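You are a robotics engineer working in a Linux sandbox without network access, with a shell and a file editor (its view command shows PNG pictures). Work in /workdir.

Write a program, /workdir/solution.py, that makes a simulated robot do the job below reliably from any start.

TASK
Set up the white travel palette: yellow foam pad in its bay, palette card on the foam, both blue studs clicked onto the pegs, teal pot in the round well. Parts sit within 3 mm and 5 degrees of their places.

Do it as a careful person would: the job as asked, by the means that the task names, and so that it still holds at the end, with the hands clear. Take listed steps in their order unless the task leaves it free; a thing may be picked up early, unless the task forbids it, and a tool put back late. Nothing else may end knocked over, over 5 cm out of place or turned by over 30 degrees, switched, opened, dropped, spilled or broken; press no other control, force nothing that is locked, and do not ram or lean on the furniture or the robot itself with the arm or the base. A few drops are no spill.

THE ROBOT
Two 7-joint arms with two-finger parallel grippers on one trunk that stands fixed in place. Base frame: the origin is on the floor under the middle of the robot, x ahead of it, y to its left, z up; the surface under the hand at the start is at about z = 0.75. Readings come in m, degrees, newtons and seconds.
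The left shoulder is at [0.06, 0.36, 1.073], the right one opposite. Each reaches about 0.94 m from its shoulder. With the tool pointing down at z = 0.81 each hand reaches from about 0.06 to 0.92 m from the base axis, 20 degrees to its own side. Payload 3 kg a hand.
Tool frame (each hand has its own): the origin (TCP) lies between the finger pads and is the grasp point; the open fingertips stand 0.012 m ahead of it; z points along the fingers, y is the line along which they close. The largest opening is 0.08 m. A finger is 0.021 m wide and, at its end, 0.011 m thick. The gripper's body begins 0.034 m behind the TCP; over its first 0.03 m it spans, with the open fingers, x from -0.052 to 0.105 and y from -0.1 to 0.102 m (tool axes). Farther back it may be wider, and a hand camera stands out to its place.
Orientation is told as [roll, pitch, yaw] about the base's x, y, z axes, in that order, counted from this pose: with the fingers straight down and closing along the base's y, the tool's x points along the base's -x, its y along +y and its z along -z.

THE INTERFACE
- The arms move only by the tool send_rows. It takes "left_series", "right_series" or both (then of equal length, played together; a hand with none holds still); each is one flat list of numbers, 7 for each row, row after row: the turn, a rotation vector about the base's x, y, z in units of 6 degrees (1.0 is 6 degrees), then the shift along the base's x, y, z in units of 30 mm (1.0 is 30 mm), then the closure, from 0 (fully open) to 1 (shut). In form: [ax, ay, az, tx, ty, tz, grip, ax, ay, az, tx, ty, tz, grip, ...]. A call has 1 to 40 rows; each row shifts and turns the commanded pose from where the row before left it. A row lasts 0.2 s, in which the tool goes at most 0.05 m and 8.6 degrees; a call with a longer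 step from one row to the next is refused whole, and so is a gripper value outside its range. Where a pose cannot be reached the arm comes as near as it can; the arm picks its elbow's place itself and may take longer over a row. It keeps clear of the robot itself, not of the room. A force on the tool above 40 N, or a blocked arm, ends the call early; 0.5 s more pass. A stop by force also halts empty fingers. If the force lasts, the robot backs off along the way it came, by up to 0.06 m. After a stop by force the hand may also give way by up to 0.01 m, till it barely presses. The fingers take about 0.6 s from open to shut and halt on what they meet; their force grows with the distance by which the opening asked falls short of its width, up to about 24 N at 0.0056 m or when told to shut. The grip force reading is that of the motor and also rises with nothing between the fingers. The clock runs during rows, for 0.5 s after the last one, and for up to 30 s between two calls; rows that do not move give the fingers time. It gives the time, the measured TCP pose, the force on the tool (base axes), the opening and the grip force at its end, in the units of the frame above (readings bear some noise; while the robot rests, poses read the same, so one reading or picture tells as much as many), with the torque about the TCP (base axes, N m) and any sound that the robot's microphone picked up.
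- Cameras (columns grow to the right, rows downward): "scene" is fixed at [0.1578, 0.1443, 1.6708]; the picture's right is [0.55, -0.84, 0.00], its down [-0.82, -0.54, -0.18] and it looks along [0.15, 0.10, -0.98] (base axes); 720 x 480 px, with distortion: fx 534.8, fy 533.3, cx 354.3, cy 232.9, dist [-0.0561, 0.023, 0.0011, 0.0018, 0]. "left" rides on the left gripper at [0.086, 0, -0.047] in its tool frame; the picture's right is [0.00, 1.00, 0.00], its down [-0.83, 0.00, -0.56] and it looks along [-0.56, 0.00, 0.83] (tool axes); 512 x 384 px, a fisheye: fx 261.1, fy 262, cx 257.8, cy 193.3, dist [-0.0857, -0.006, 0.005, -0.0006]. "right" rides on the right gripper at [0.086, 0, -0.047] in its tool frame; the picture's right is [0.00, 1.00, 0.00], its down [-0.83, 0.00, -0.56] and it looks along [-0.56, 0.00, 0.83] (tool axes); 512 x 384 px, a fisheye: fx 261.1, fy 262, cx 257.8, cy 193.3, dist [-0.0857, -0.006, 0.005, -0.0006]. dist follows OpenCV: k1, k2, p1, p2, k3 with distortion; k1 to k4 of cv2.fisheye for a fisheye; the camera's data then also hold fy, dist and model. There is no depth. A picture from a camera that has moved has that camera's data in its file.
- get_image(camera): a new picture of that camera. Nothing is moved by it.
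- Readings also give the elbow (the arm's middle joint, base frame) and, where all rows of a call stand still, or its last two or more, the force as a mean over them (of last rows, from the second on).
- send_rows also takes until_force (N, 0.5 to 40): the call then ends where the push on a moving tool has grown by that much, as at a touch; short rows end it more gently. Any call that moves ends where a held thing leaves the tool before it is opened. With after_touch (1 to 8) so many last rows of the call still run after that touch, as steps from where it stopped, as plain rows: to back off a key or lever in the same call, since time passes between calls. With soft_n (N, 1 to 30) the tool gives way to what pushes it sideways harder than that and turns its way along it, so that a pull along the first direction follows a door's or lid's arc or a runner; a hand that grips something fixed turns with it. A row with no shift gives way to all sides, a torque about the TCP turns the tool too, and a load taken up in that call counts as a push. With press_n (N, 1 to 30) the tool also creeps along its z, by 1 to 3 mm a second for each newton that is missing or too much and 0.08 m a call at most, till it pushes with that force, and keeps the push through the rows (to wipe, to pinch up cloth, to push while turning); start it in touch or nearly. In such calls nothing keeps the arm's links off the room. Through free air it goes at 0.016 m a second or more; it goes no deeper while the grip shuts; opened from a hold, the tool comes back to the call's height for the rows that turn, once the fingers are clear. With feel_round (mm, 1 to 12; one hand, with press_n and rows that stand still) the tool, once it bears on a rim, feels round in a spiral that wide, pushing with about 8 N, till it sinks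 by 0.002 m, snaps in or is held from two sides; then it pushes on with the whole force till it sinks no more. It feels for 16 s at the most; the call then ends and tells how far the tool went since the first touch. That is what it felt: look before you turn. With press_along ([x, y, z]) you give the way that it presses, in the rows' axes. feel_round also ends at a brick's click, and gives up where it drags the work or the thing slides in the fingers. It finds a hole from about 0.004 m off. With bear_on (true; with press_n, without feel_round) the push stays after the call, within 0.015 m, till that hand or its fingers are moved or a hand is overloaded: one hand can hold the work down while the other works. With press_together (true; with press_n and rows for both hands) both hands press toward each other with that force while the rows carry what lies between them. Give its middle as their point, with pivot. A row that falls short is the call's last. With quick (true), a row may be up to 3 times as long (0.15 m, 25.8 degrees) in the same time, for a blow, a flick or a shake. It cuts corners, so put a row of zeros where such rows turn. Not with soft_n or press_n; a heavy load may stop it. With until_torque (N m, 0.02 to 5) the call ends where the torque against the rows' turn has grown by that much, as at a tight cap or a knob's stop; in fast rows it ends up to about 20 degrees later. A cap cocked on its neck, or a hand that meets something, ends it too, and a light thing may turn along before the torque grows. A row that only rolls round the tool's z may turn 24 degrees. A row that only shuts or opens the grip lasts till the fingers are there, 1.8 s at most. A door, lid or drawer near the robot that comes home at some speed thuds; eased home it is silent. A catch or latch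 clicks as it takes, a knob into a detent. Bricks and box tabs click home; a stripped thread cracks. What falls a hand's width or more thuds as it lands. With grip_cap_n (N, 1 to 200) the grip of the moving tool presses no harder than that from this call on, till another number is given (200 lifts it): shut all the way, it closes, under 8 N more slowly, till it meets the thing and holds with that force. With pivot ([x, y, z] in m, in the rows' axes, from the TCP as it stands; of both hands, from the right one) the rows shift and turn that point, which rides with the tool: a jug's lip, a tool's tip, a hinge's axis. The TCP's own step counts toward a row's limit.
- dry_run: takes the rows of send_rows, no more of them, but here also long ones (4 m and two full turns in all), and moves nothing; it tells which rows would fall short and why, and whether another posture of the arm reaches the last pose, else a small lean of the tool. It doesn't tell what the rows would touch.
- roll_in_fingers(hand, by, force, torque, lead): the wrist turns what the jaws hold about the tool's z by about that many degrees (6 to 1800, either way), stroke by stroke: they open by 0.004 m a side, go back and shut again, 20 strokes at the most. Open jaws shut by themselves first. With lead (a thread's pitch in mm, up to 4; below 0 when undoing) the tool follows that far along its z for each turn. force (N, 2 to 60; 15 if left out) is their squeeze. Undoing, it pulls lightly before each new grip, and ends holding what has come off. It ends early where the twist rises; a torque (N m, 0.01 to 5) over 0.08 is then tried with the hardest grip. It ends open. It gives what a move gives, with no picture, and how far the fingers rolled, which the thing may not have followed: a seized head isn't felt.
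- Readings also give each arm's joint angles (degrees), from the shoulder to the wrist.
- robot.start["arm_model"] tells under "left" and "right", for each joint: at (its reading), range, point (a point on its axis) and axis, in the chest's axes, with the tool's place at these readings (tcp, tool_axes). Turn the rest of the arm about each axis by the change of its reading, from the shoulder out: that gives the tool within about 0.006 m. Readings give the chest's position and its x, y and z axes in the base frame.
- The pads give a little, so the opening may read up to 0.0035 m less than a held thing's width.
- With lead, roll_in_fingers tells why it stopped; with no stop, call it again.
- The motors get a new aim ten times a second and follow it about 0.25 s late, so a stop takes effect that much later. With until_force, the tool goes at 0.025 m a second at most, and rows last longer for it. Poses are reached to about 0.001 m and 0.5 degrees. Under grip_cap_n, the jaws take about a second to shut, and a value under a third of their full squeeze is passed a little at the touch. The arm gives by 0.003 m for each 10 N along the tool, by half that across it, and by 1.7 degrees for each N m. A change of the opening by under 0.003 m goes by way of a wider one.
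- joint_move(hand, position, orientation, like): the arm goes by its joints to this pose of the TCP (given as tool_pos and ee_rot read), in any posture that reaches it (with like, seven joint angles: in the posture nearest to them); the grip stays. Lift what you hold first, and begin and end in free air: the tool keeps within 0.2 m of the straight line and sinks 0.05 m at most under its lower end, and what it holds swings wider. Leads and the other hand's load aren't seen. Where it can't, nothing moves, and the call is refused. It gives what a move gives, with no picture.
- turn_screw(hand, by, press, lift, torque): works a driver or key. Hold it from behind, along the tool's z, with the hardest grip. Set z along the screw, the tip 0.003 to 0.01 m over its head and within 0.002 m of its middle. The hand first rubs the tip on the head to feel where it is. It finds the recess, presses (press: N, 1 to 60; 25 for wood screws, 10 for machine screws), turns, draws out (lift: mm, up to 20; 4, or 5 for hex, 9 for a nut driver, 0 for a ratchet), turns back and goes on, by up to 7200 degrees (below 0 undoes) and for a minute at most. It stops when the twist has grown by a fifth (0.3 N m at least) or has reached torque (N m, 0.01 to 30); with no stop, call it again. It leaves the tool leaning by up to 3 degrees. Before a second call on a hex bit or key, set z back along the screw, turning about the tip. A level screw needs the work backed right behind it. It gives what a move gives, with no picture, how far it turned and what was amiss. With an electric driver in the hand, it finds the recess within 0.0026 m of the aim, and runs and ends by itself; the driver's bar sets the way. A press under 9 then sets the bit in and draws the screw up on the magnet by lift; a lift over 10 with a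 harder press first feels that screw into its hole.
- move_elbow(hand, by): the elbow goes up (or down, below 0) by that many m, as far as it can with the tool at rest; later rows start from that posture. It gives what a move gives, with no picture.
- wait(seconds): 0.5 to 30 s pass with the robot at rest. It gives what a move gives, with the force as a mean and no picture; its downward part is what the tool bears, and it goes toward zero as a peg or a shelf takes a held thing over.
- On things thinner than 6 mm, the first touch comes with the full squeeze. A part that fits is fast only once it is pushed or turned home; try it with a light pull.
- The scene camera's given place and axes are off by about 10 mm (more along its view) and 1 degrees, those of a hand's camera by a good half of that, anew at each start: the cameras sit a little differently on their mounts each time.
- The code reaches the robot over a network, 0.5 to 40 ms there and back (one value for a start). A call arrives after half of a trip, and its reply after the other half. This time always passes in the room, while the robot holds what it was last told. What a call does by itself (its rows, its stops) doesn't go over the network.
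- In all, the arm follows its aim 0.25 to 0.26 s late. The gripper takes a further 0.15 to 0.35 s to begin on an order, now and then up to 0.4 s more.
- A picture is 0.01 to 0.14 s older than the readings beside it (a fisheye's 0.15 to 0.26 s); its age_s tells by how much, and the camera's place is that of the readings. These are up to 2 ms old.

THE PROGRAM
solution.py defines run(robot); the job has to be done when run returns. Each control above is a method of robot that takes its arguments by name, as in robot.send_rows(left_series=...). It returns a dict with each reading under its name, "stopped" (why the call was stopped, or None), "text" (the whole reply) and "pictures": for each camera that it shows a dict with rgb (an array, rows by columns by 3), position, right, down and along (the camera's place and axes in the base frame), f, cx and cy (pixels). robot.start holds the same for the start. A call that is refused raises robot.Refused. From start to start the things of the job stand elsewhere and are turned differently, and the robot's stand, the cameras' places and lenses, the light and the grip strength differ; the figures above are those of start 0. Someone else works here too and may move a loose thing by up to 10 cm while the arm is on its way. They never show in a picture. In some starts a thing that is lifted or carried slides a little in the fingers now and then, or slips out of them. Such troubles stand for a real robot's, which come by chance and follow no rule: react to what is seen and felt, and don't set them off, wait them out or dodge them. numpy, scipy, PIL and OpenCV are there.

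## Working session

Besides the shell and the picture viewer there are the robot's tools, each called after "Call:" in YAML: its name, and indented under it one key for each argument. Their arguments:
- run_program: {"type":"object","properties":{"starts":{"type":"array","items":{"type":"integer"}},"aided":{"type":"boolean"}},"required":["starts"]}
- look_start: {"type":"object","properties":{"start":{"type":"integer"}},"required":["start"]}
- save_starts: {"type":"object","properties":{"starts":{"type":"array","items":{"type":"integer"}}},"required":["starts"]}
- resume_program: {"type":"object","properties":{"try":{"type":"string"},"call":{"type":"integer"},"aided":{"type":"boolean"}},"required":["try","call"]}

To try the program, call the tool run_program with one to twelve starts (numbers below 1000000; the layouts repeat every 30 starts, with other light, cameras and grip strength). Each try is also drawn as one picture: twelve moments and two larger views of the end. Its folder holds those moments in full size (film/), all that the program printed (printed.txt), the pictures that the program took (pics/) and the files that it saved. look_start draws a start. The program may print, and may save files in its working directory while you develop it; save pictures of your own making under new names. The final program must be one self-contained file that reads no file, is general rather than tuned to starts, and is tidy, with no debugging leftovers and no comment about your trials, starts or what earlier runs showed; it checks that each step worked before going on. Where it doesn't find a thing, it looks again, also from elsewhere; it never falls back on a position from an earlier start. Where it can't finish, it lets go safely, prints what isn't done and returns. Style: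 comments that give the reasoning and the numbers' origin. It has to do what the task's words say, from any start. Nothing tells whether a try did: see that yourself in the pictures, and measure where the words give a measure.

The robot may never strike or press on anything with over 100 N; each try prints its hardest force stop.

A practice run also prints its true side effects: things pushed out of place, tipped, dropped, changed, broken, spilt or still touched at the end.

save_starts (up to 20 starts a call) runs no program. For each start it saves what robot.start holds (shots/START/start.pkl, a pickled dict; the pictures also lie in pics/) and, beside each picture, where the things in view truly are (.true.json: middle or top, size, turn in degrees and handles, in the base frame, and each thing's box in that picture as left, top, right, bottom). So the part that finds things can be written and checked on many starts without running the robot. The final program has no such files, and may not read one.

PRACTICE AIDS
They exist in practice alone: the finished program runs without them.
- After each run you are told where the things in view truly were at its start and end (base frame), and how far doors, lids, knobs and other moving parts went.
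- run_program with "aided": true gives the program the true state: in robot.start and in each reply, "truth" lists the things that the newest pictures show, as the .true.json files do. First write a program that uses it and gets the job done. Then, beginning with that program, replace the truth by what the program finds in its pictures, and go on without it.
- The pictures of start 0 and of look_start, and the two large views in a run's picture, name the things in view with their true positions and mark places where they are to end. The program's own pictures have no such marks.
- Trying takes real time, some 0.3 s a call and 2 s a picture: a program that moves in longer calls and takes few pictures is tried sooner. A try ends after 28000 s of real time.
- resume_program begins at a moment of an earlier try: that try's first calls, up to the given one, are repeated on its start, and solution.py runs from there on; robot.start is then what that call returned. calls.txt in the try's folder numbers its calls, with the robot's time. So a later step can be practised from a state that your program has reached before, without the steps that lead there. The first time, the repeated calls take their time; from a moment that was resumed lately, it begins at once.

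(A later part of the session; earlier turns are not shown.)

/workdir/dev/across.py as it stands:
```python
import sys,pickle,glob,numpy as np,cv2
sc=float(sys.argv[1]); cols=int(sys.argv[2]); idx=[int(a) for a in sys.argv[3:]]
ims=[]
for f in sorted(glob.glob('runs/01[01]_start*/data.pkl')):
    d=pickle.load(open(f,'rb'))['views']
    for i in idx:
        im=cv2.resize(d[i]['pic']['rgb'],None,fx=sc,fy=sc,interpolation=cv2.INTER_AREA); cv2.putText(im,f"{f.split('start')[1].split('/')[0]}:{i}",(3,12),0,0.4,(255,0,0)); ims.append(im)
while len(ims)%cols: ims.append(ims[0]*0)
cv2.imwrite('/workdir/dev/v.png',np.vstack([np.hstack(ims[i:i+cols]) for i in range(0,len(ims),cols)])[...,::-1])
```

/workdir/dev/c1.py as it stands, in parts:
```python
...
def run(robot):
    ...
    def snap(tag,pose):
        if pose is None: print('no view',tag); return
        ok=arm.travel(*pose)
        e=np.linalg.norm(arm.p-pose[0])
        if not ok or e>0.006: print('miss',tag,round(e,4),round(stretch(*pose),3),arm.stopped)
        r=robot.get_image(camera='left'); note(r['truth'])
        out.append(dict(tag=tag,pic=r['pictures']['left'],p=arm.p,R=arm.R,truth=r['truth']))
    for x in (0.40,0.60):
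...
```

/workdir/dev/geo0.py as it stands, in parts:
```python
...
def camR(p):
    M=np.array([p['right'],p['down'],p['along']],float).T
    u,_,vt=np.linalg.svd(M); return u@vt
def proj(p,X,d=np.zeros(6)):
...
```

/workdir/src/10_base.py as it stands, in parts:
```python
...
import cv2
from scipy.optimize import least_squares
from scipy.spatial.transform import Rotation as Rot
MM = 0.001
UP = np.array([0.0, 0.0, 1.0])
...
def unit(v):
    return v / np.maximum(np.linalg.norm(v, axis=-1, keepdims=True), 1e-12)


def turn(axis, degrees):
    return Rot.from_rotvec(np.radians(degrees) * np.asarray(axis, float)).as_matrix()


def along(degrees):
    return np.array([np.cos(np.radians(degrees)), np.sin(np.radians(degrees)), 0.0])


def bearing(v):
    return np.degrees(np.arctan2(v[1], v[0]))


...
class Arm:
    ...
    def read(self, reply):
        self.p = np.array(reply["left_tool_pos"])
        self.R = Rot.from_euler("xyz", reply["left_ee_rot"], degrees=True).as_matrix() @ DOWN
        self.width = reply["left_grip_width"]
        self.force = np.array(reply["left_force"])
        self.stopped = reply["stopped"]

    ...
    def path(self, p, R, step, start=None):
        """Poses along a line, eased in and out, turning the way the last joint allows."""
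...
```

View /workdir/dev/v.png

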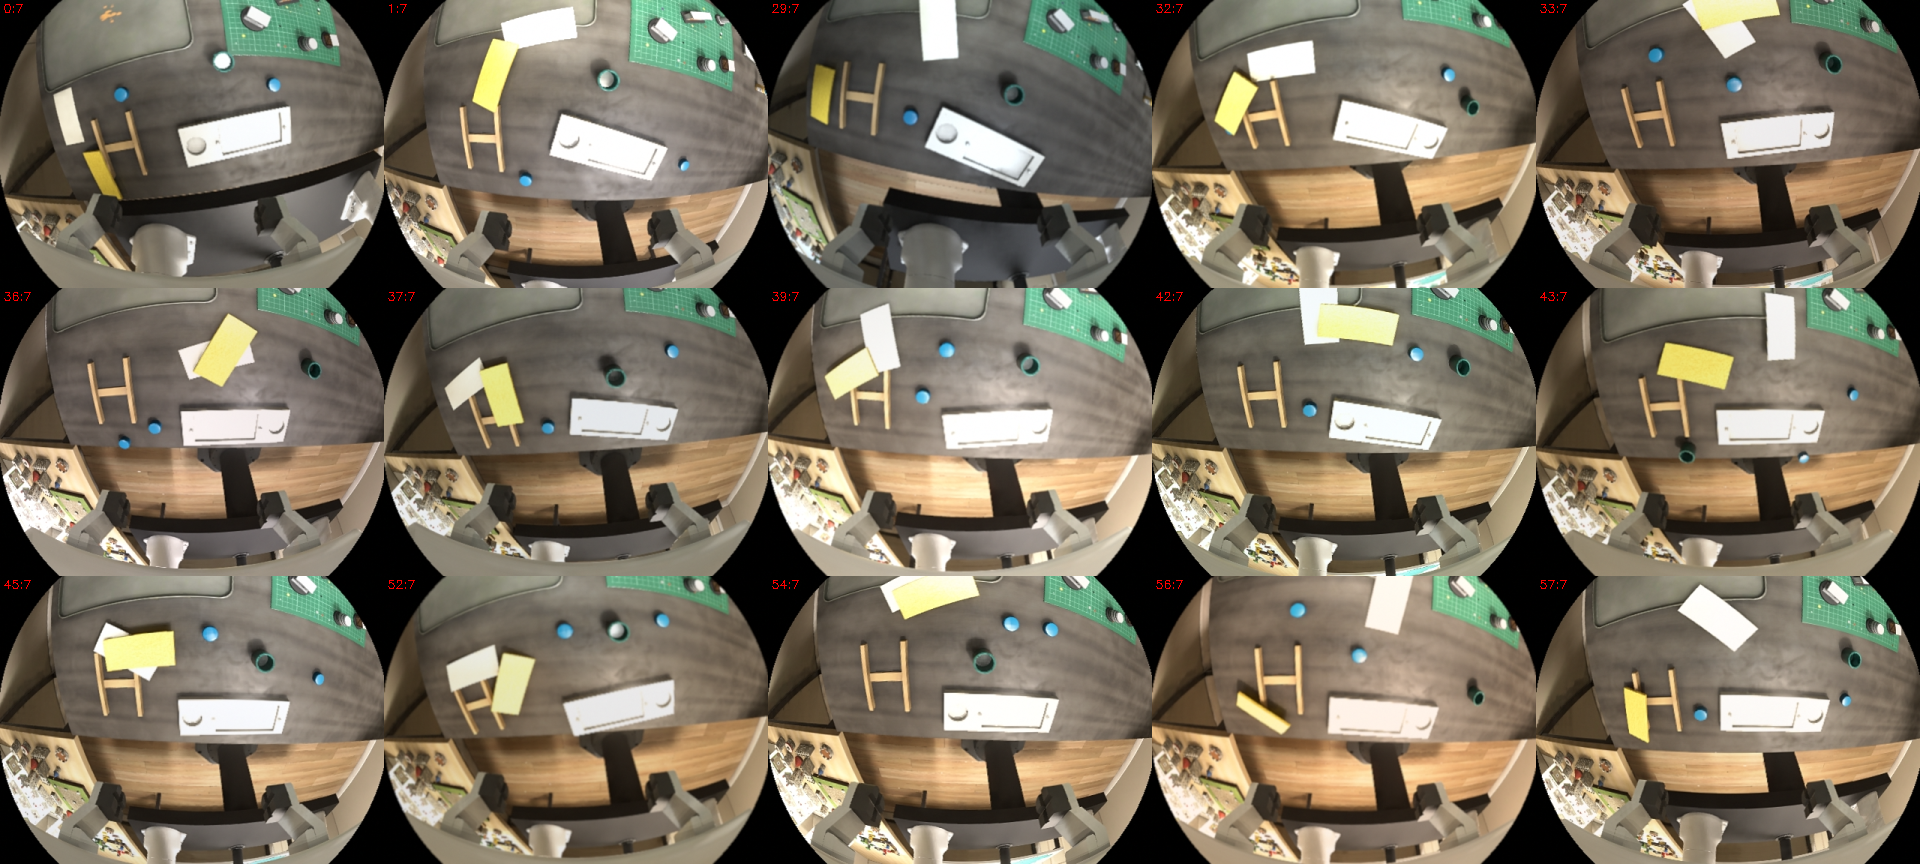

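```bash
cd /workdir && cat > dev/t4.py <<'E'
import pickle,glob,numpy as np,cv2,sys
sys.path.insert(0,'dev')
from geo0 import *
for f in sorted(glob.glob('runs/01[01]_start*/data.pkl'))[:15:3]:
    D=pickle.load(open(f,'rb'))
    o=[];r=[]
    for v in D['views']:
        p=v['pic']; o.append((np.array(p['position'])-v['p'])@v['R']); r.append(Rot.from_matrix(v['R'].T@camR(p)).as_euler('xyz',degrees=True))
    o=np.array(o)*1000; r=np.array(r)
    print(f,o.mean(0).round(2),o.std(0).round(2),r.mean(0).round(2),r.std(0).round(3), p['f'],p['cx'],p['cy'],p['dist'],p['age_s'])
print(D['views'][3]['pic']['position'],D['views'][3]['pic']['right'],D['views'][3]['p'])
D=pickle.load(open('runs/010_start0/data.pkl','rb'))['views']
D2=pickle.load(open('runs/011_start52/data.pkl','rb'))['views']
D3=pickle.load(open('runs/011_start43/data.pkl','rb'))['views']
rows=[]
for d in (D,D2,D3):
    rows.append(np.hstack([cv2.resize(d[i]['pic']['rgb'][70:210,186:326],None,fx=2.6,fy=2.6,interpolation=cv2.INTER_CUBIC) for i in (15,16,19,20,21)]))
cv2.imwrite('dev/v.png',np.vstack(rows)[...,::-1])
E
python3 dev/t4.py
```

```text
runs/010_start0/data.pkl [ 8.587e+01 -5.000e-02 -4.780e+01] [0.68 0.67 0.19] [-34.22  -0.    89.98] [0.031 0.034 0.027] 261.1 257.8 193.3 [-0.0857 -0.006   0.005  -0.0006] 0.231
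runs/011_start32/data.pkl [ 85.92   0.12 -47.86] [0.77 0.58 0.17] [-3.423e+01 -1.000e-02  8.993e+01] [0.052 0.049 0.034] 261.1 257.8 193.3 [-0.0857 -0.006   0.005  -0.0006] 0.203
runs/011_start37/data.pkl [ 8.569e+01  6.000e-02 -4.783e+01] [0.65 0.88 0.11] [-34.2    0.    89.99] [0.062 0.064 0.032] 261.1 257.8 193.3 [-0.0857 -0.006   0.005  -0.0006] 0.188
runs/011_start43/data.pkl [ 8.285e+01  1.000e-02 -4.331e+01] [0.65 0.51 0.18] [-3.422e+01  1.000e-02  8.990e+01] [0.036 0.041 0.031] 261.1 257.8 193.3 [-0.0857 -0.006   0.005  -0.0006] 0.207
runs/011_start54/data.pkl [ 85.65  -0.13 -47.79] [0.67 0.53 0.17] [-3.420e+01 -1.000e-02  9.002e+01] [0.073 0.07  0.026] 261.1 257.8 193.3 [-0.0857 -0.006   0.005  -0.0006] 0.216
[0.5759 0.2077 0.9188] [0.2844 0.9587 0.0067] [0.6591 0.1836 0.871 ]
```

View /workdir/dev/v.png

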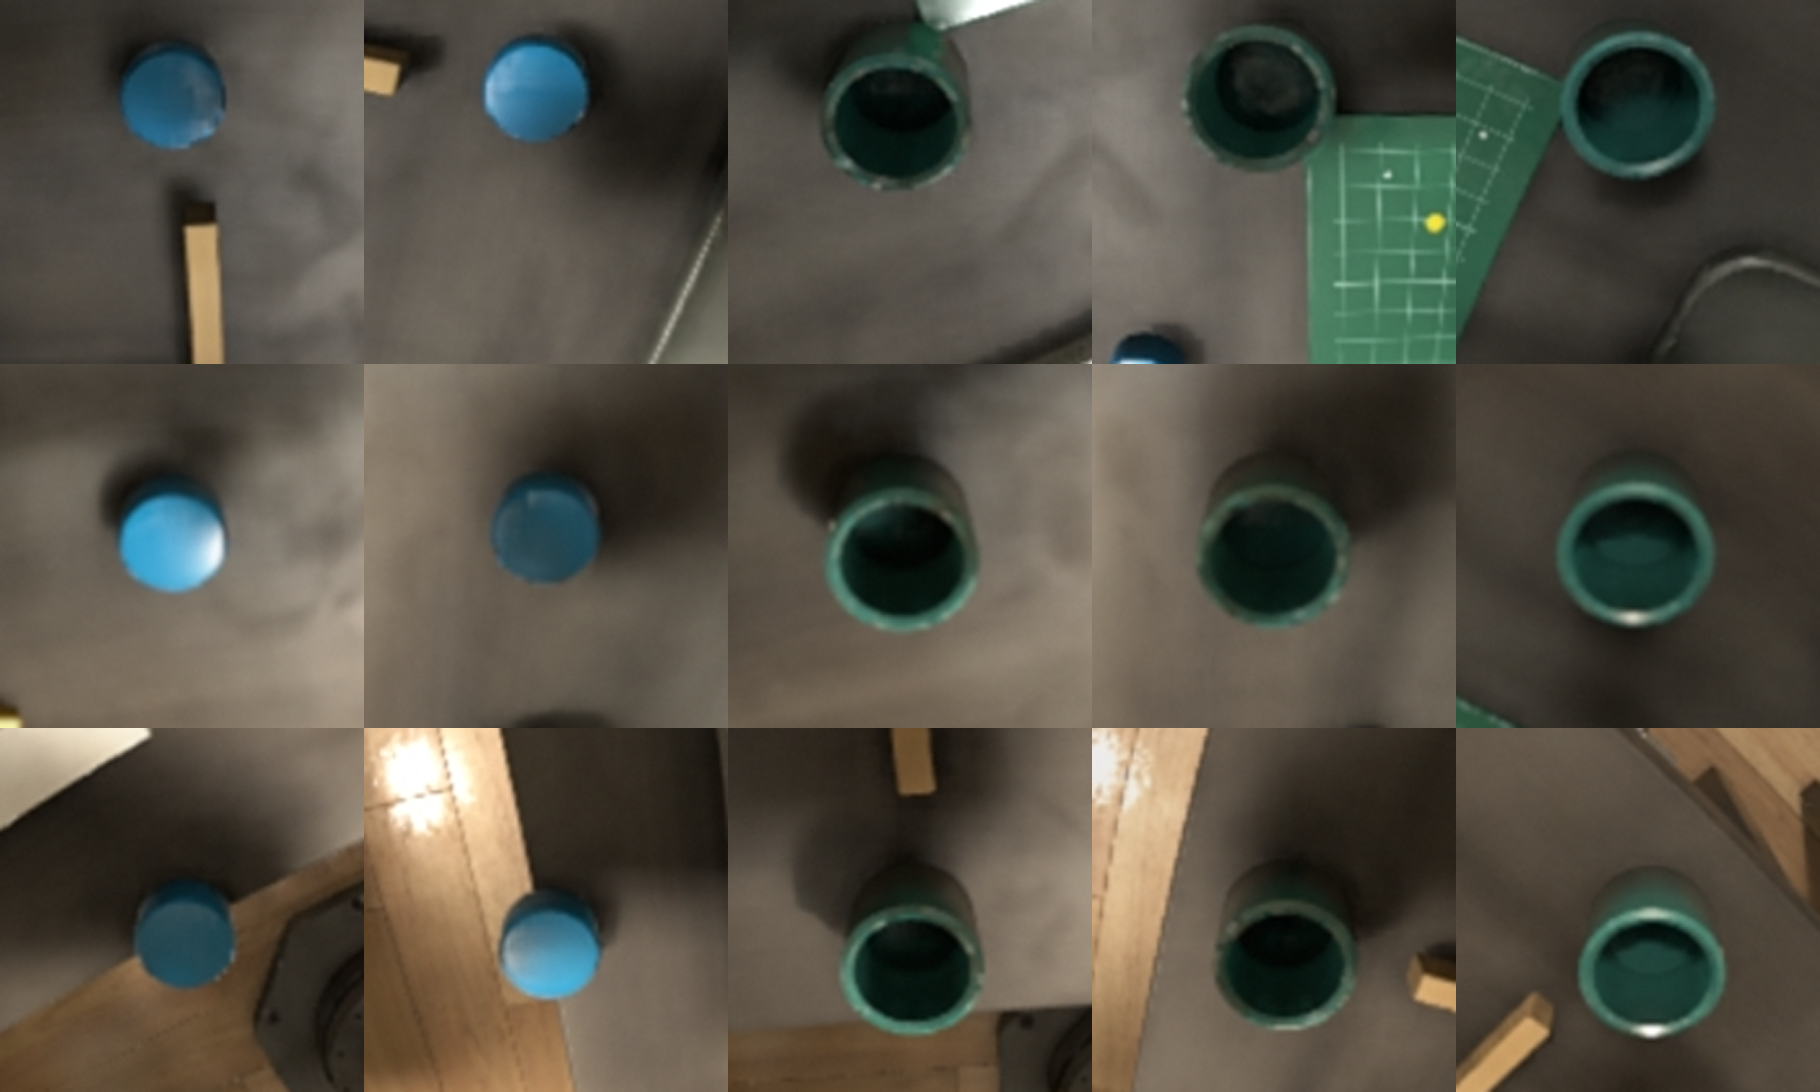

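```bash
cd /workdir && cat > dev/t5.py <<'E'
import pickle,glob,numpy as np,cv2,sys
sys.path.insert(0,'dev')
from geo0 import *
np.set_printoptions(suppress=True,linewidth=200)
for f in sorted(glob.glob('runs/01[01]_start*/data.pkl')):
    D=pickle.load(open(f,'rb'))
    A=np.vstack([np.c_[v['R'],np.eye(3)] for v in D['views']]); b=np.concatenate([np.array(v['pic']['position'])-v['p'] for v in D['views']])*1000
    x=np.linalg.lstsq(A,b,rcond=None)[0]; p=D['views'][0]['pic']
    print(f[5:16],x.round(2),(A@x-b).reshape(-1,3).std(0).round(2),p['f'],p['cx'])
E
python3 dev/t5.py
```

```text
010_start0/ [ 85.74  -0.07 -47.71   0.81   0.49   0.05] [0.16 0.14 0.14] 261.1 257.8
010_start1/ [ 85.8    0.01 -47.16   0.64   0.57   0.6 ] [0.15 0.15 0.17] 261.1 257.8
010_start29 [ 85.78   0.01 -47.     0.81   0.04   0.78] [0.19 0.16 0.19] 261.1 257.8
011_start32 [ 85.82   0.03 -47.75   0.95   0.04   0.1 ] [0.16 0.15 0.16] 261.1 257.8
011_start33 [ 85.76  -0.02 -47.28   0.14   0.86   0.46] [0.18 0.13 0.22] 261.1 257.8
011_start36 [ 85.74   0.01 -46.86  -0.93  -0.23   1.04] [0.13 0.18 0.13] 261.1 257.8
011_start37 [ 85.79  -0.05 -46.99  -0.26  -1.04   0.86] [0.16 0.1  0.12] 261.1 257.8
011_start39 [ 85.78  -0.   -48.    -0.21   0.81  -0.18] [0.13 0.17 0.15] 261.1 257.8
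011_start42 [ 85.77  -0.06 -47.63  -0.7    0.74   0.2 ] [0.18 0.14 0.13] 261.1 257.8
011_start43 [ 82.73  -0.04 -42.74   0.79   0.14   0.58] [0.17 0.1  0.15] 261.1 257.8
011_start45 [ 85.81   0.02 -47.92   0.37  -0.94  -0.06] [0.15 0.16 0.15] 261.1 257.8
011_start52 [ 85.83  -0.01 -46.42  -1.06  -0.17   1.44] [0.15 0.15 0.14] 261.1 257.8
011_start54 [ 85.75  -0.03 -47.33  -0.86   0.02   0.45] [0.12 0.14 0.15] 261.1 257.8
011_start56 [ 85.75   0.01 -47.46  -0.68   0.81   0.4 ] [0.14 0.11 0.15] 261.1 257.8
011_start57 [ 85.77   0.01 -47.82   0.49   0.55  -0.13] [0.13 0.16 0.17] 261.1 257.8
```

```bash
cd /workdir
cat > dev/t6.py <<'E'
import pickle,glob,numpy as np,cv2,sys
sys.path.insert(0,'dev')
from geo0 import *
import matplotlib; matplotlib.use('Agg'); import matplotlib.pyplot as plt
E
python3 -c "import matplotlib; print(matplotlib.__version__)"; python3 - <<'E'
import pickle,glob,numpy as np,cv2,sys
sys.path.insert(0,'/workdir/dev')
from geo0 import *
np.set_printoptions(suppress=True,linewidth=200,precision=2)
S={}
for f in sorted(glob.glob('/workdir/runs/01[01]_start*/data.pkl')):
    D=pickle.load(open(f,'rb')); seen=D['seen']
    c=np.array(seen['travel palette']['centre'])
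    P={'palette':c+[0,0,0],'foam':seen['yellow foam pad']['centre'],'card':seen['palette card']['centre'],'stud':seen['stud0']['centre'],'pot':np.array(seen['teal water pot']['centre'])+[0,0,.012],'lid':np.array(seen['palette lid']['centre'])+[-.05,-.05,0],'mat':np.array(seen['work mat']['centre'])+[-.09,0.03,0],'rest':np.array(seen['pad rest']['centre'])+[0,0,.007],'bench':c+[.1,-.25,-.01]}
    for v in D['views']:
        for k,X in P.items():
            X=np.array(X); uv=proj(v['pic'],X)
            if 40<uv[0]<470 and 30<uv[1]<260 and np.linalg.norm(X-v['pic']['position'])<.36:
                u,w=uv.round().astype(int); S.setdefault(k,[]).append(np.median(v['pic']['rgb'][w-2:w+3,u-2:u+3].reshape(-1,3),0))
for k,a in S.items():
    a=np.array(a)+8; L=np.log(a)
    print(k,len(a)); 
    for n,x in (('G',a[:,1]-8),('g-r',L[:,1]-L[:,0]),('g-b',L[:,1]-L[:,2])): print('   ',n,np.percentile(x,[2,10,25,50,75,90,98]))
E
```

```text
palette 145
    G [208.84 229.   239.   249.   255.   255.   255.  ]
    g-r [-0.05 -0.03 -0.01  0.    0.    0.02  0.03]
    g-b [-0.02 -0.01  0.    0.    0.02  0.05  0.09]
pot 129
    G [  6.    13.8   25.    37.    57.    77.   116.12]
    g-r [0.   0.21 0.38 0.66 0.73 0.84 0.92]
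    g-b [0.   0.05 0.08 0.11 0.14 0.18 0.24]
foam 137
    G [115.48 131.8  183.   225.   243.   253.   255.  ]
    g-r [-0.21 -0.18 -0.14 -0.08 -0.    0.    0.02]
    g-b [0.1  0.26 0.48 0.76 0.94 1.02 1.09]
mat 70
    G [ 74.28  86.8  102.75 130.   153.75 177.   185.24]
    g-r [0.17 0.36 0.41 0.48 0.53 0.55 0.58]
    g-b [0.13 0.19 0.23 0.26 0.28 0.3  0.3 ]
rest 110
    G [ 27.54  62.9   90.5  139.5  198.75 223.   241.  ]
    g-r [-0.27 -0.21 -0.18 -0.15 -0.11 -0.08 -0.03]
    g-b [0.07 0.12 0.18 0.3  0.35 0.39 0.47]
stud 136
    G [ 47.4  68.   89.  140.  187.  229.5 254.3]
    g-r [-0.04  0.16  0.51  0.72  1.    1.18  1.3 ]
    g-b [-0.33 -0.28 -0.26 -0.21 -0.12 -0.04  0.57]
bench 35
    G [ 72.08  75.2   88.   102.   127.5  135.2  153.96]
    g-r [-0.16 -0.13 -0.11 -0.09 -0.07 -0.06 -0.01]
    g-b [0.03 0.05 0.08 0.12 0.14 0.17 0.17]
lid 66
    G [ 43.3   60.5   88.75 137.   165.5  177.   238.2 ]
    g-r [-0.09 -0.06 -0.03 -0.01 -0.01  0.02  0.04]
    g-b [0.02 0.09 0.1  0.13 0.15 0.18 0.2 ]
card 141
    G [ 99.6 142.  195.  241.  255.  255.  255. ]
    g-r [-0.21 -0.14 -0.07 -0.01  0.    0.    0.02]
    g-b [0.   0.   0.01 0.1  0.47 0.9  1.05]Traceback (most recent call last):
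  File "<string>", line 1, in <module>
    import matplotlib; print(matplotlib.__version__)
    ^^^^^^^^^^^^^^^^^
ModuleNotFoundError: No module named 'matplotlib'
```

```bash
cd /workdir && cat > src/20_sight.py <<'E'

# ---------------------------------------------------------------- shapes

def oblong(length, width, count=14):
    """Points round a rectangle, and their outward normals."""
    points, normals = [], []
    for n, across, reach in (((0, 1), length, width), ((0, -1), length, width),
                             ((1, 0), width, length), ((-1, 0), width, length)):
        steps = np.linspace(-0.44, 0.44, round(count * np.sqrt(across / width)))
        points += [(n[0] * reach / 2 + n[1] * s * across, n[1] * reach / 2 + n[0] * s * across, 0) for s in steps]
        normals += [(*n, 0)] * len(steps)
    return np.array(points, float), np.array(normals, float)


def circle(diameter, count=40):
    normals = np.array([along(a) for a in np.arange(count) * 360 / count])
    return normals * diameter / 2, normals


def lattice(length, width, spacing):
    """Points that cover a rectangle out to its edges."""
    x, y = np.meshgrid(*(np.linspace(-s / 2, s / 2, int(np.ceil(s / spacing)) + 1) for s in (length, width)))
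    return np.c_[x.ravel(), y.ravel(), 0 * x.ravel()]


class Kind:
    """An upright box or cylinder of one colour; its frame lies in the middle of its underside."""

    def __init__(self, name, colour, length, width, height, is_round=False):
        self.name, self.colour, self.is_round = name, colour, is_round
        self.length, self.width, self.height = length * MM, width * MM, height * MM
        self.outline = circle(self.width) if is_round else oblong(self.length, self.width)

    def covers(self, x, y, margin=0.0):
        if self.is_round:
            return np.hypot(x, y) < self.width / 2 + margin
        return (abs(x) < self.length / 2 + margin) & (abs(y) < self.width / 2 + margin)

    def edges(self, eye):
        """The silhouette from `eye`: the foot of each side that faces it, else the top."""
        points, normals = self.outline
        hidden = np.sum((eye - points) * normals, axis=1) < 0
        yield self.colour, points + np.outer(hidden, UP * self.height), normals


class Pot(Kind):
    def edges(self, eye):
        """The glossy wall mirrors the bench, so only the 3 mm lip shows a clean edge."""
        points, normals = self.outline
        far = normals @ unit(eye) < 0.1
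        yield "teal", points[far] + UP * self.height, normals[far]
        yield "white", points - 2.6 * MM * normals + UP * self.height, -normals


PALETTE = Kind("palette", "white", 204, 74, 14.5)
FOAM = Kind("foam pad", "yellow", 115, 55, 6)
CARD = Kind("card", "white", 114, 54, 0.6)
STUD = Kind("stud", "blue", 24, 24, 14, True)
POT = Pot("pot", "teal", 32, 32, 30, True)


class Thing:
    """A kind at a pose. `match` is the share of its outline that the last fit found."""

    def __init__(self, kind, p, R=np.eye(3)):
        self.kind, self.p, self.R = kind, np.array(p, float), R
        self.match = 0.0

    def at(self, points):
        return np.asarray(points) @ self.R.T + self.p

    def local(self, points):
        return (points - self.p) @ self.R

    def moved(self, change):
        """Shifted (m) and turned (radians) in its own frame."""
        return Thing(self.kind, self.at(change[:3]), self.R @ Rot.from_rotvec(change[3:6]).as_matrix())

    @property
    def middle(self):
        return self.at(UP * self.kind.height / 2)


# ---------------------------------------------------------------- pictures

class Eye:
    """The hand camera: its lens, and its mount in the tool frame."""

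    def __init__(self, robot, arm):
        self.robot, self.arm = robot, arm
        picture = robot.start["pictures"]["left"]
        self.focal = np.array([picture["f"], picture["fy"]])
        self.centre = np.array([picture["cx"], picture["cy"]])
        self.lens = np.r_[picture["dist"][::-1], 1.0]
        axes = Rot.from_matrix(np.array([picture[k] for k in ("right", "down", "along")]).T).as_matrix()
        self.mount = Thing(None, (picture["position"] - arm.p) @ arm.R, arm.R.T @ axes)
        self.cast = np.array([-0.09, 0.12])     # log green/red and green/blue of the bare bench

    def look(self):
        return View(self, self.robot.get_image(camera="left")["pictures"]["left"]["rgb"])


class View:
    """A picture with the tool pose that it was taken from."""

    def __init__(self, eye, rgb):
        self.eye, self.rgb = eye, rgb.astype(np.float32)
        self.tool = Thing(None, eye.arm.p, eye.arm.R)
        self.layers = {}
        self.last_row = 0.69 * len(rgb)         # the fingers fill the picture below this row

    @property
    def place(self):
        return self.tool.at(self.eye.mount.p)

    def project(self, points, mount=None):
        c = (mount or self.eye.mount).local(self.tool.local(points))
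        r = np.hypot(c[..., 0], c[..., 1]) + 1e-12
        angle = np.minimum(np.arctan2(r, c[..., 2]), 1.5)
        return c[..., :2] * (angle * np.polyval(self.eye.lens, angle ** 2) / r)[..., None] * self.eye.focal + self.eye.centre

    def shows(self, pixels):
        off_axis = np.linalg.norm((pixels - self.eye.centre) / self.eye.focal, axis=-1)
        return (off_axis < 0.93) & (pixels[..., 1] > 4) & (pixels[..., 1] < self.last_row)

    def layer(self, colour):
        """How surely each pixel has that colour. Ratios of the channels hold in shadow too."""
        if colour not in self.layers:
            r, g, b = np.log(cv2.GaussianBlur(self.rgb, (0, 0), 0.8) + 8).transpose(2, 0, 1)
            green, yellow = g - r - self.eye.cast[0], g - b - self.eye.cast[1]
            self.layers[colour] = COLOURS[colour][0](np.minimum(np.minimum(r, g), b), green, yellow).astype(np.float32)
        return self.layers[colour]

    def sharp(self, colour):
        """A plain sum of channels, in which blur leaves an edge where it is."""
        return cv2.GaussianBlur(self.rgb @ np.float32(COLOURS[colour][1]), (0, 0), 0.6)


def ramp(x, zero, one):
    return np.clip((x - zero) / (one - zero), 0, 1)


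# Measured (green, yellow) against the bench: foam (0, 0.65), stud (0.8, -0.33),
# pot (0.75, 0), cutting mat (0.57, 0.14), wood (-0.06, 0.21).
COLOURS = {
    "white": (lambda light, green, yellow: light / 0.8, (0.3, 0.3, 0.4)),
    "yellow": (lambda light, green, yellow: ramp(yellow + np.minimum(green, -0.5 * green), 0.04, 0.36), (0.5, 0.5, -1)),
    "blue": (lambda light, green, yellow: ramp(green, 0.08, 0.35) * ramp(-yellow - 0.15 * green, 0, 0.08), (-1, 0, 1)),
    "teal": (lambda light, green, yellow: ramp(green, 0.1, 0.35) * ramp(abs(yellow + 0.03 * green) - 0.14 * green, 0.06, 0), (-1, 1, 0)),
}


def sample(image, pixels):
    return map_coordinates(image, [pixels[..., 1], pixels[..., 0]], order=1, mode="nearest")


def find_edges(thing, view, reach):
    """Search `reach` pixels to either side of the thing's outline for the step in its colour.

    Gives the outline's points, the pixels found for them, the outward directions there, and
    how many points were in sight."""
    found, in_sight = [], 0
    for colour, points, normals in thing.kind.edges(thing.local(view.place)):
        pixels = view.project(thing.at(points))
        tangent = unit(view.project(thing.at(points + 1e-4 * np.cross(UP, normals))) - pixels)
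        outward = tangent[:, ::-1] * [1, -1]
        outward *= np.sign(np.sum(outward * (view.project(thing.at(points + 1e-4 * normals)) - pixels), axis=1))[:, None]
        spacing = max(reach / 12, 0.25)
        offsets = np.arange(-reach - 12 * spacing, reach + 12.1 * spacing, spacing)
        lines = pixels[:, None, None] + outward[:, None, None] * offsets[:, None, None] + tangent[:, None, None] * [[-1], [0], [1]]
        profile = sample(view.layer(colour), lines).mean(axis=2)
        span = 10 if reach <= 3 else 3
        fall = np.roll(profile, span, axis=1) - np.roll(profile, -span, axis=1)
        strength = fall
        if reach <= 3:
            strength = -np.gradient(gaussian_filter1d(sample(view.sharp(colour), lines).mean(axis=2), 2), axis=1)
        strength = (strength * np.exp(-0.3 * (offsets / reach) ** 2))[:, 12:-12]
        best, rows = strength.argmax(axis=1), np.arange(len(points))
        seen = view.shows(pixels)
        good = seen & (fall[rows, best + 12] > 0.25) & (best > 0) & (best < strength.shape[1] - 1)
        in_sight += seen.sum()
        found.append((points[good], (pixels + outward * offsets[best + 12, None])[good], outward[good]))
    return (*map(np.concatenate, zip(*found)), in_sight)


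def fit(thing, views, freedom, reaches=(20, 12, 6, 3, 3), mount_freedom=(0,) * 6):
    """Move the thing till its outline lies on the edges in all the views.

    A freedom is the likely size of a change (3 shifts in mm, 3 turns in degrees, in the
    thing's own frame); 0 holds that one fixed. The camera's mount can be fitted along with it."""
    eye = views[0].eye
    to_si = np.repeat([MM, np.radians(1)], 3)
    scale = np.r_[freedom * to_si, mount_freedom * to_si, 0.4]  # last: pixels by which edges bloom
    free = np.flatnonzero(scale)
    start, mount, x = thing, eye.mount, np.zeros(len(free))

    def unpack(x):
        change = np.zeros(13)
        change[free] = x * scale[free]
        return start.moved(change), mount.moved(change[6:]), change[12]

    def misses(x):
        thing, mount, bloom = unpack(x)
        return np.concatenate([np.sum((view.project(thing.at(points), mount) - pixels) * outward, axis=1) + bloom
                               for view, (points, pixels, outward, _) in zip(views, edges)])

    for reach in reaches:
        edges = [find_edges(thing, view, reach) for view in views]
        for noise in reach * np.array([0.8, 0.4, 0.2, 0.15]):
            # Gauss-Newton, with Cauchy weights against the edges of other things.
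            miss = misses(x)
            slopes = np.array([misses(x + step) - miss for step in np.eye(len(x)) * 1e-4]) * 1e4
            weighted = slopes / (noise ** 2 + miss ** 2)
            x = x - np.linalg.solve(weighted @ slopes.T + np.eye(len(x)), weighted @ miss + x)
        thing, eye.mount, _ = unpack(x)
    thing.match = np.sum(abs(misses(x)) < 1.2) / max(sum(e[3] for e in edges), 20)
    return thing


def plan(views, colour, points):
    """The colour's layer at points in the room: its median over the views that show them."""
    values = []
    for view in views:
        pixels = view.project(points)
        values.append(np.where(view.shows(pixels), sample(view.layer(colour), pixels), np.nan))
    return np.ma.median(np.ma.masked_invalid(values), axis=0).filled(np.nan)
E
sed -i 's/^from scipy.optimize import least_squares/from scipy.ndimage import gaussian_filter1d, map_coordinates, maximum_filter/' src/10_base.py
cat > dev/off.py <<'E'
# offline harness
import sys,glob,pickle,types,time,numpy as np,cv2
np.set_printoptions(suppress=True,linewidth=200,precision=2)
for f in sorted(glob.glob('/workdir/src/*.py')): exec(compile(open(f).read(),f,'exec'))
FILES=sorted(glob.glob('/workdir/runs/01[01]_start*/data.pkl'))
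def load(f):
    D=pickle.load(open(f,'rb')); v0=D['views'][0]
    arm=types.SimpleNamespace(p=v0['p'],R=v0['R'],width=.08)
    eye=Eye(types.SimpleNamespace(start={'pictures':{'left':v0['pic']}}),arm)
    V=[]
    for v in D['views']:
        arm.p,arm.R=v['p'],v['R']; w=View(eye,v['pic']['rgb']); w.tag=v['tag']; V.append(w)
    return eye,V,D['seen'],int(f.split('start')[1].split('/')[0])
def draw(view,things,box=None,zoom=1):
    im=cv2.resize(view.rgb.astype(np.uint8),None,fx=zoom,fy=zoom,interpolation=cv2.INTER_CUBIC)
    for t in things:
        for _,pts,_ in t.kind.edges(t.local(view.place)):
            for u in view.project(t.at(pts)): cv2.circle(im,tuple(int(round(a)) for a in (u+.5)*zoom-.5),1,(255,0,0),-1)
    if box is not None:
        c=((view.project(things[0].middle)+.5)*zoom).astype(int); im=cv2.getRectSubPix(im,(box,box) if np.isscalar(box) else box,tuple(map(float,c)))
    return im
def show(ims,cols,out='/workdir/dev/v.png'):
    ims=list(ims)
    while len(ims)%cols: ims.append(ims[0]*0)
    cv2.imwrite(out,np.vstack([np.hstack(ims[i:i+cols]) for i in range(0,len(ims),cols)])[...,::-1])
E
cat > dev/p1.py <<'E'
exec(open('/workdir/dev/off.py').read())
out={}
for f in FILES:
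    eye,V,seen,n=load(f); t=seen['travel palette']; m0=eye.mount
    pal=Thing(PALETTE,[t['centre'][0]+.005,t['centre'][1]-.004,.75],turn(UP,t['yaw']+3))
    t0=time.time()
    pal=fit(pal,V[2:6],(20,20,0,0,0,10),(24,24,12,6,3,3,3),(8,8,8,1,1,1))
    print(n,(pal.p-t['centre'])[:2]*1000,round(bearing(pal.R[:,0])-t['yaw'],2),round(pal.match,2),m0.local(eye.mount.p)*1000,Rot.from_matrix(m0.R.T@eye.mount.R).as_rotvec(degrees=True),round(time.time()-t0,2))
    m1=eye.mount
    pal2=fit(pal,V[1:],(20,20,0,0,0,10),(3,3),(8,8,8,1,1,1))
    print('      all',(pal2.p-pal.p)[:2]*1000,round(pal2.match,2),(eye.mount.p-m1.p)*1000,Rot.from_matrix(m1.R.T@eye.mount.R).as_rotvec(degrees=True))
E
python3 dev/p1.py
```

```text
0 [-0.09 -0.51] 0.38 1.0 [ 1.8   2.67 -6.87] [-0.01  0.59 -0.73] 0.24
      all [ 0.2  -0.02] 0.93 [-1.17  0.83  1.14] [ 0.23 -0.38  0.25]
1 [-0.46  0.1 ] 0.47 1.0 [-1.68 -3.56 -1.03] [0.6  0.32 0.17] 0.3
      all [0.01 0.03] 0.85 [-0.52 -0.05  0.54] [ 0.12 -0.08  0.21]
29 [0.58 0.01] 0.07 0.91 [-1.21  1.1   5.83] [-0.01 -0.47 -0.27] 0.22
      all [-0.38 -0.19] 0.86 [ 0.07 -0.37  1.44] [-0.    0.05  0.17]
32 [-0.19 -0.48] 0.19 0.92 [-0.27 -2.46  6.36] [-0.98  0.54  0.34] 0.25
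      all [ 0.19 -0.05] 0.88 [-2.4   0.93 -0.43] [ 0.61 -0.3   0.03]
33 [-0.39 -0.04] -0.4 0.99 [-3.38 -0.48  5.87] [-0.46 -0.14 -0.19] 0.27
      all [0.15 0.06] 0.81 [-1.06  1.36 -0.45] [ 0.32 -0.32 -0.35]
36 [-0.27 -0.38] 0.47 0.89 [ 0.13 -1.23 -8.47] [ 0.08 -0.05  0.03] 0.22
      all [0.13 0.18] 0.85 [-0.38  1.    0.57] [ 0.02 -0.27 -0.08]
37 [-0.61  0.05] -0.49 0.83 [-1.09  1.26 -8.21] [-0.44 -0.04  0.42] 0.24
      all [0.48 0.22] 0.82 [-2.36  1.04  0.16] [ 0.5  -0.15 -0.28]
39 [ 0.31 -0.53] 0.06 0.91 [-1.3  -0.97 -6.36] [0.16 0.42 0.06] 0.3
      all [-0.16 -0.09] 0.85 [-1.46  0.16  0.83] [ 0.33 -0.09  0.21]
42 [-0.16  0.29] -0.54 0.91 [-0.15 -2.45  0.04] [-0.41  0.09  0.  ] 0.21
      all [-0.13 -0.24] 0.86 [-1.1  -0.36  0.61] [ 0.33  0.2  -0.34]
43 [ 0.14 -0.35] 0.53 0.92 [ -0.55  -6.55 -18.75] [-0.45  0.28 -0.35] 0.21
      all [-0.11 -0.  ] 0.86 [-0.76  0.31  0.14] [ 0.25 -0.21  0.43]
45 [-0.02  0.36] -0.68 0.92 [ 0.27 -2.97 -1.07] [ 0.12 -0.17 -0.06] 0.25
      all [ 0.17 -0.02] 0.81 [-1.34  0.33  0.15] [ 0.3   0.04 -0.4 ]
52 [ 0.08 -0.08] 0.33 1.0 [-1.13  4.57 -0.29] [-0.1   0.67  0.59] 0.2
      all [0.07 0.04] 0.86 [-0.74  1.61 -0.24] [ 0.21 -0.51  0.14]
54 [-0.46  0.38] -0.51 0.9 [ 0.24  1.19 12.22] [-0.27  0.05  0.04] 0.21
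      all [0.16 0.04] 0.85 [-1.12  0.2   0.77] [ 0.22  0.07 -0.44]
56 [-0.7   0.24] 0.66 0.91 [-1.6  -2.54 -4.29] [0.33 0.15 0.02] 0.23
      all [0.21 0.03] 0.85 [-1.26  1.    0.37] [ 0.31 -0.32  0.14]
57 [ 0.16 -0.3 ] -0.69 0.87 [-4.44 -1.2  -3.8 ] [ 0.07 -0.03  0.16] 0.29
      all [-0.16 -0.02] 0.81 [-0.24 -0.34  1.08] [ 0.01  0.28 -0.63]
```

```bash
cd /workdir && cat > dev/p2.py <<'E'
exec(open('/workdir/dev/off.py').read())
from scipy.optimize import least_squares
for f in FILES:
    eye,V,seen,n=load(f); t=seen['travel palette']; m0=eye.mount
    pal=Thing(PALETTE,[t['centre'][0]+.005,t['centre'][1]-.004,.75],turn(UP,t['yaw']+3))
    pal=fit(pal,V[2:6],(20,20,0,0,0,10),(24,24,12,6,3,3,3),(8,8,8,1,1,1))
    VV=V[1:]
    pal=fit(pal,VV,(20,20,0,0,0,10),(6,3,3),(8,8,8,1,1,1))
    E=[find_edges(pal,v,3) for v in VV]; m1=eye.mount
    def res(x,raw=False):
        th=pal.moved(np.r_[x[0]*MM,x[1]*MM,0,0,0,np.radians(x[2])]); m=m1.moved(np.r_[x[3:6]*MM,np.radians(x[6:9])])
        r=[]
        for v,(pts,px,o,_) in zip(VV,E):
            top=pts[:,2]>0.001
            q=pts*[1+x[9]/204,1+x[10]/74,1]+np.outer(top,UP)*x[11]*MM
            r.append(((v.project(th.at(q),m)-px)*o).sum(1)+np.where(top,x[12],x[13]))
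        return r if raw else np.concatenate(r)
    s=least_squares(res,np.zeros(14),loss='cauchy',f_scale=.4)
    print(n,s.x[3:9],'L,W,h,bloomtop,bloombot',s.x[9:],np.median(abs(s.fun)).round(2))
    if n in (37,): 
        print([(len(a),round(float(np.median(abs(a))),2)) for a in res(s.x,True) if len(a)])
        ims=[]
        for v,e in list(zip(VV,E))[1:7]:
            im=draw(v,[pal],(640,480),2); ims.append(im)
        show(ims,3)
E
python3 dev/p2.py
```

```text
0 [ 0.13  0.02 -0.46 -0.04 -0.02  0.02] L,W,h,bloomtop,bloombot [ 0.68  0.83 -0.37 -0.82 -1.53] 0.24
1 [-0.07 -1.06  0.39 -0.17  0.03  0.03] L,W,h,bloomtop,bloombot [ 0.82  0.15 -2.63  0.15 -0.58] 0.19
29 [ 0.22 -0.49  0.16 -0.06 -0.07 -0.01] L,W,h,bloomtop,bloombot [ 0.24  0.44 -1.62 -0.18 -0.83] 0.19
32 [ 0.09 -0.52  0.14 -0.14 -0.01  0.03] L,W,h,bloomtop,bloombot [-0.61 -0.34 -1.34  0.13 -0.65] 0.17
33 [-0.29 -0.39 -0.32 -0.13  0.11 -0.04] L,W,h,bloomtop,bloombot [ 0.19  0.07 -1.35 -0.1  -1.14] 0.18
36 [-0.14 -0.33 -0.07 -0.07  0.05  0.01] L,W,h,bloomtop,bloombot [ 0.91  0.5  -1.27 -0.44 -1.11] 0.24
37 [-0.07 -0.37  0.11  0.02 -0.   -0.01] L,W,h,bloomtop,bloombot [ 1.84  1.41 -1.56 -1.07 -1.28] 0.22
[(74, 0.49), (72, 0.3), (71, 0.18), (60, 0.2), (51, 0.22), (19, 1.27), (70, 0.84), (60, 0.14), (45, 0.32), (19, 0.23), (4, 0.83), (33, 0.17), (49, 0.16), (29, 0.28), (4, 0.76), (62, 0.08), (48, 0.12), (39, 0.23)]
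39 [-0.08 -0.15 -0.77 -0.17  0.04 -0.03] L,W,h,bloomtop,bloombot [ 0.54  0.66 -0.83 -0.15 -1.67] 0.22
42 [-0.08 -1.21  0.74 -0.16  0.02  0.  ] L,W,h,bloomtop,bloombot [-0.31 -0.22 -2.07 -0.06 -0.06] 0.22
43 [-0.02  0.39 -0.68 -0.01 -0.01  0.04] L,W,h,bloomtop,bloombot [ 0.99  1.04 -0.43 -0.53 -1.81] 0.21
45 [-0.07 -0.67  0.03 -0.18  0.03 -0.03] L,W,h,bloomtop,bloombot [-0.48 -0.08 -1.21 -0.1  -0.84] 0.23
52 [-0.15  0.21 -0.47 -0.05  0.05 -0.02] L,W,h,bloomtop,bloombot [ 0.21  0.56 -0.59 -0.27 -1.48] 0.2
54 [ 0.16 -1.04  0.23 -0.19 -0.03  0.04] L,W,h,bloomtop,bloombot [ 0.15  0.21 -1.98 -0.12 -0.74] 0.19
56 [-0.01 -0.6   0.33 -0.08  0.    0.05] L,W,h,bloomtop,bloombot [ 0.36  0.48 -1.95 -0.11 -0.63] 0.22
57 [-0.17 -0.89  0.61 -0.14  0.04  0.  ] L,W,h,bloomtop,bloombot [-0.01  0.04 -2.22  0.01 -0.58] 0.18
```

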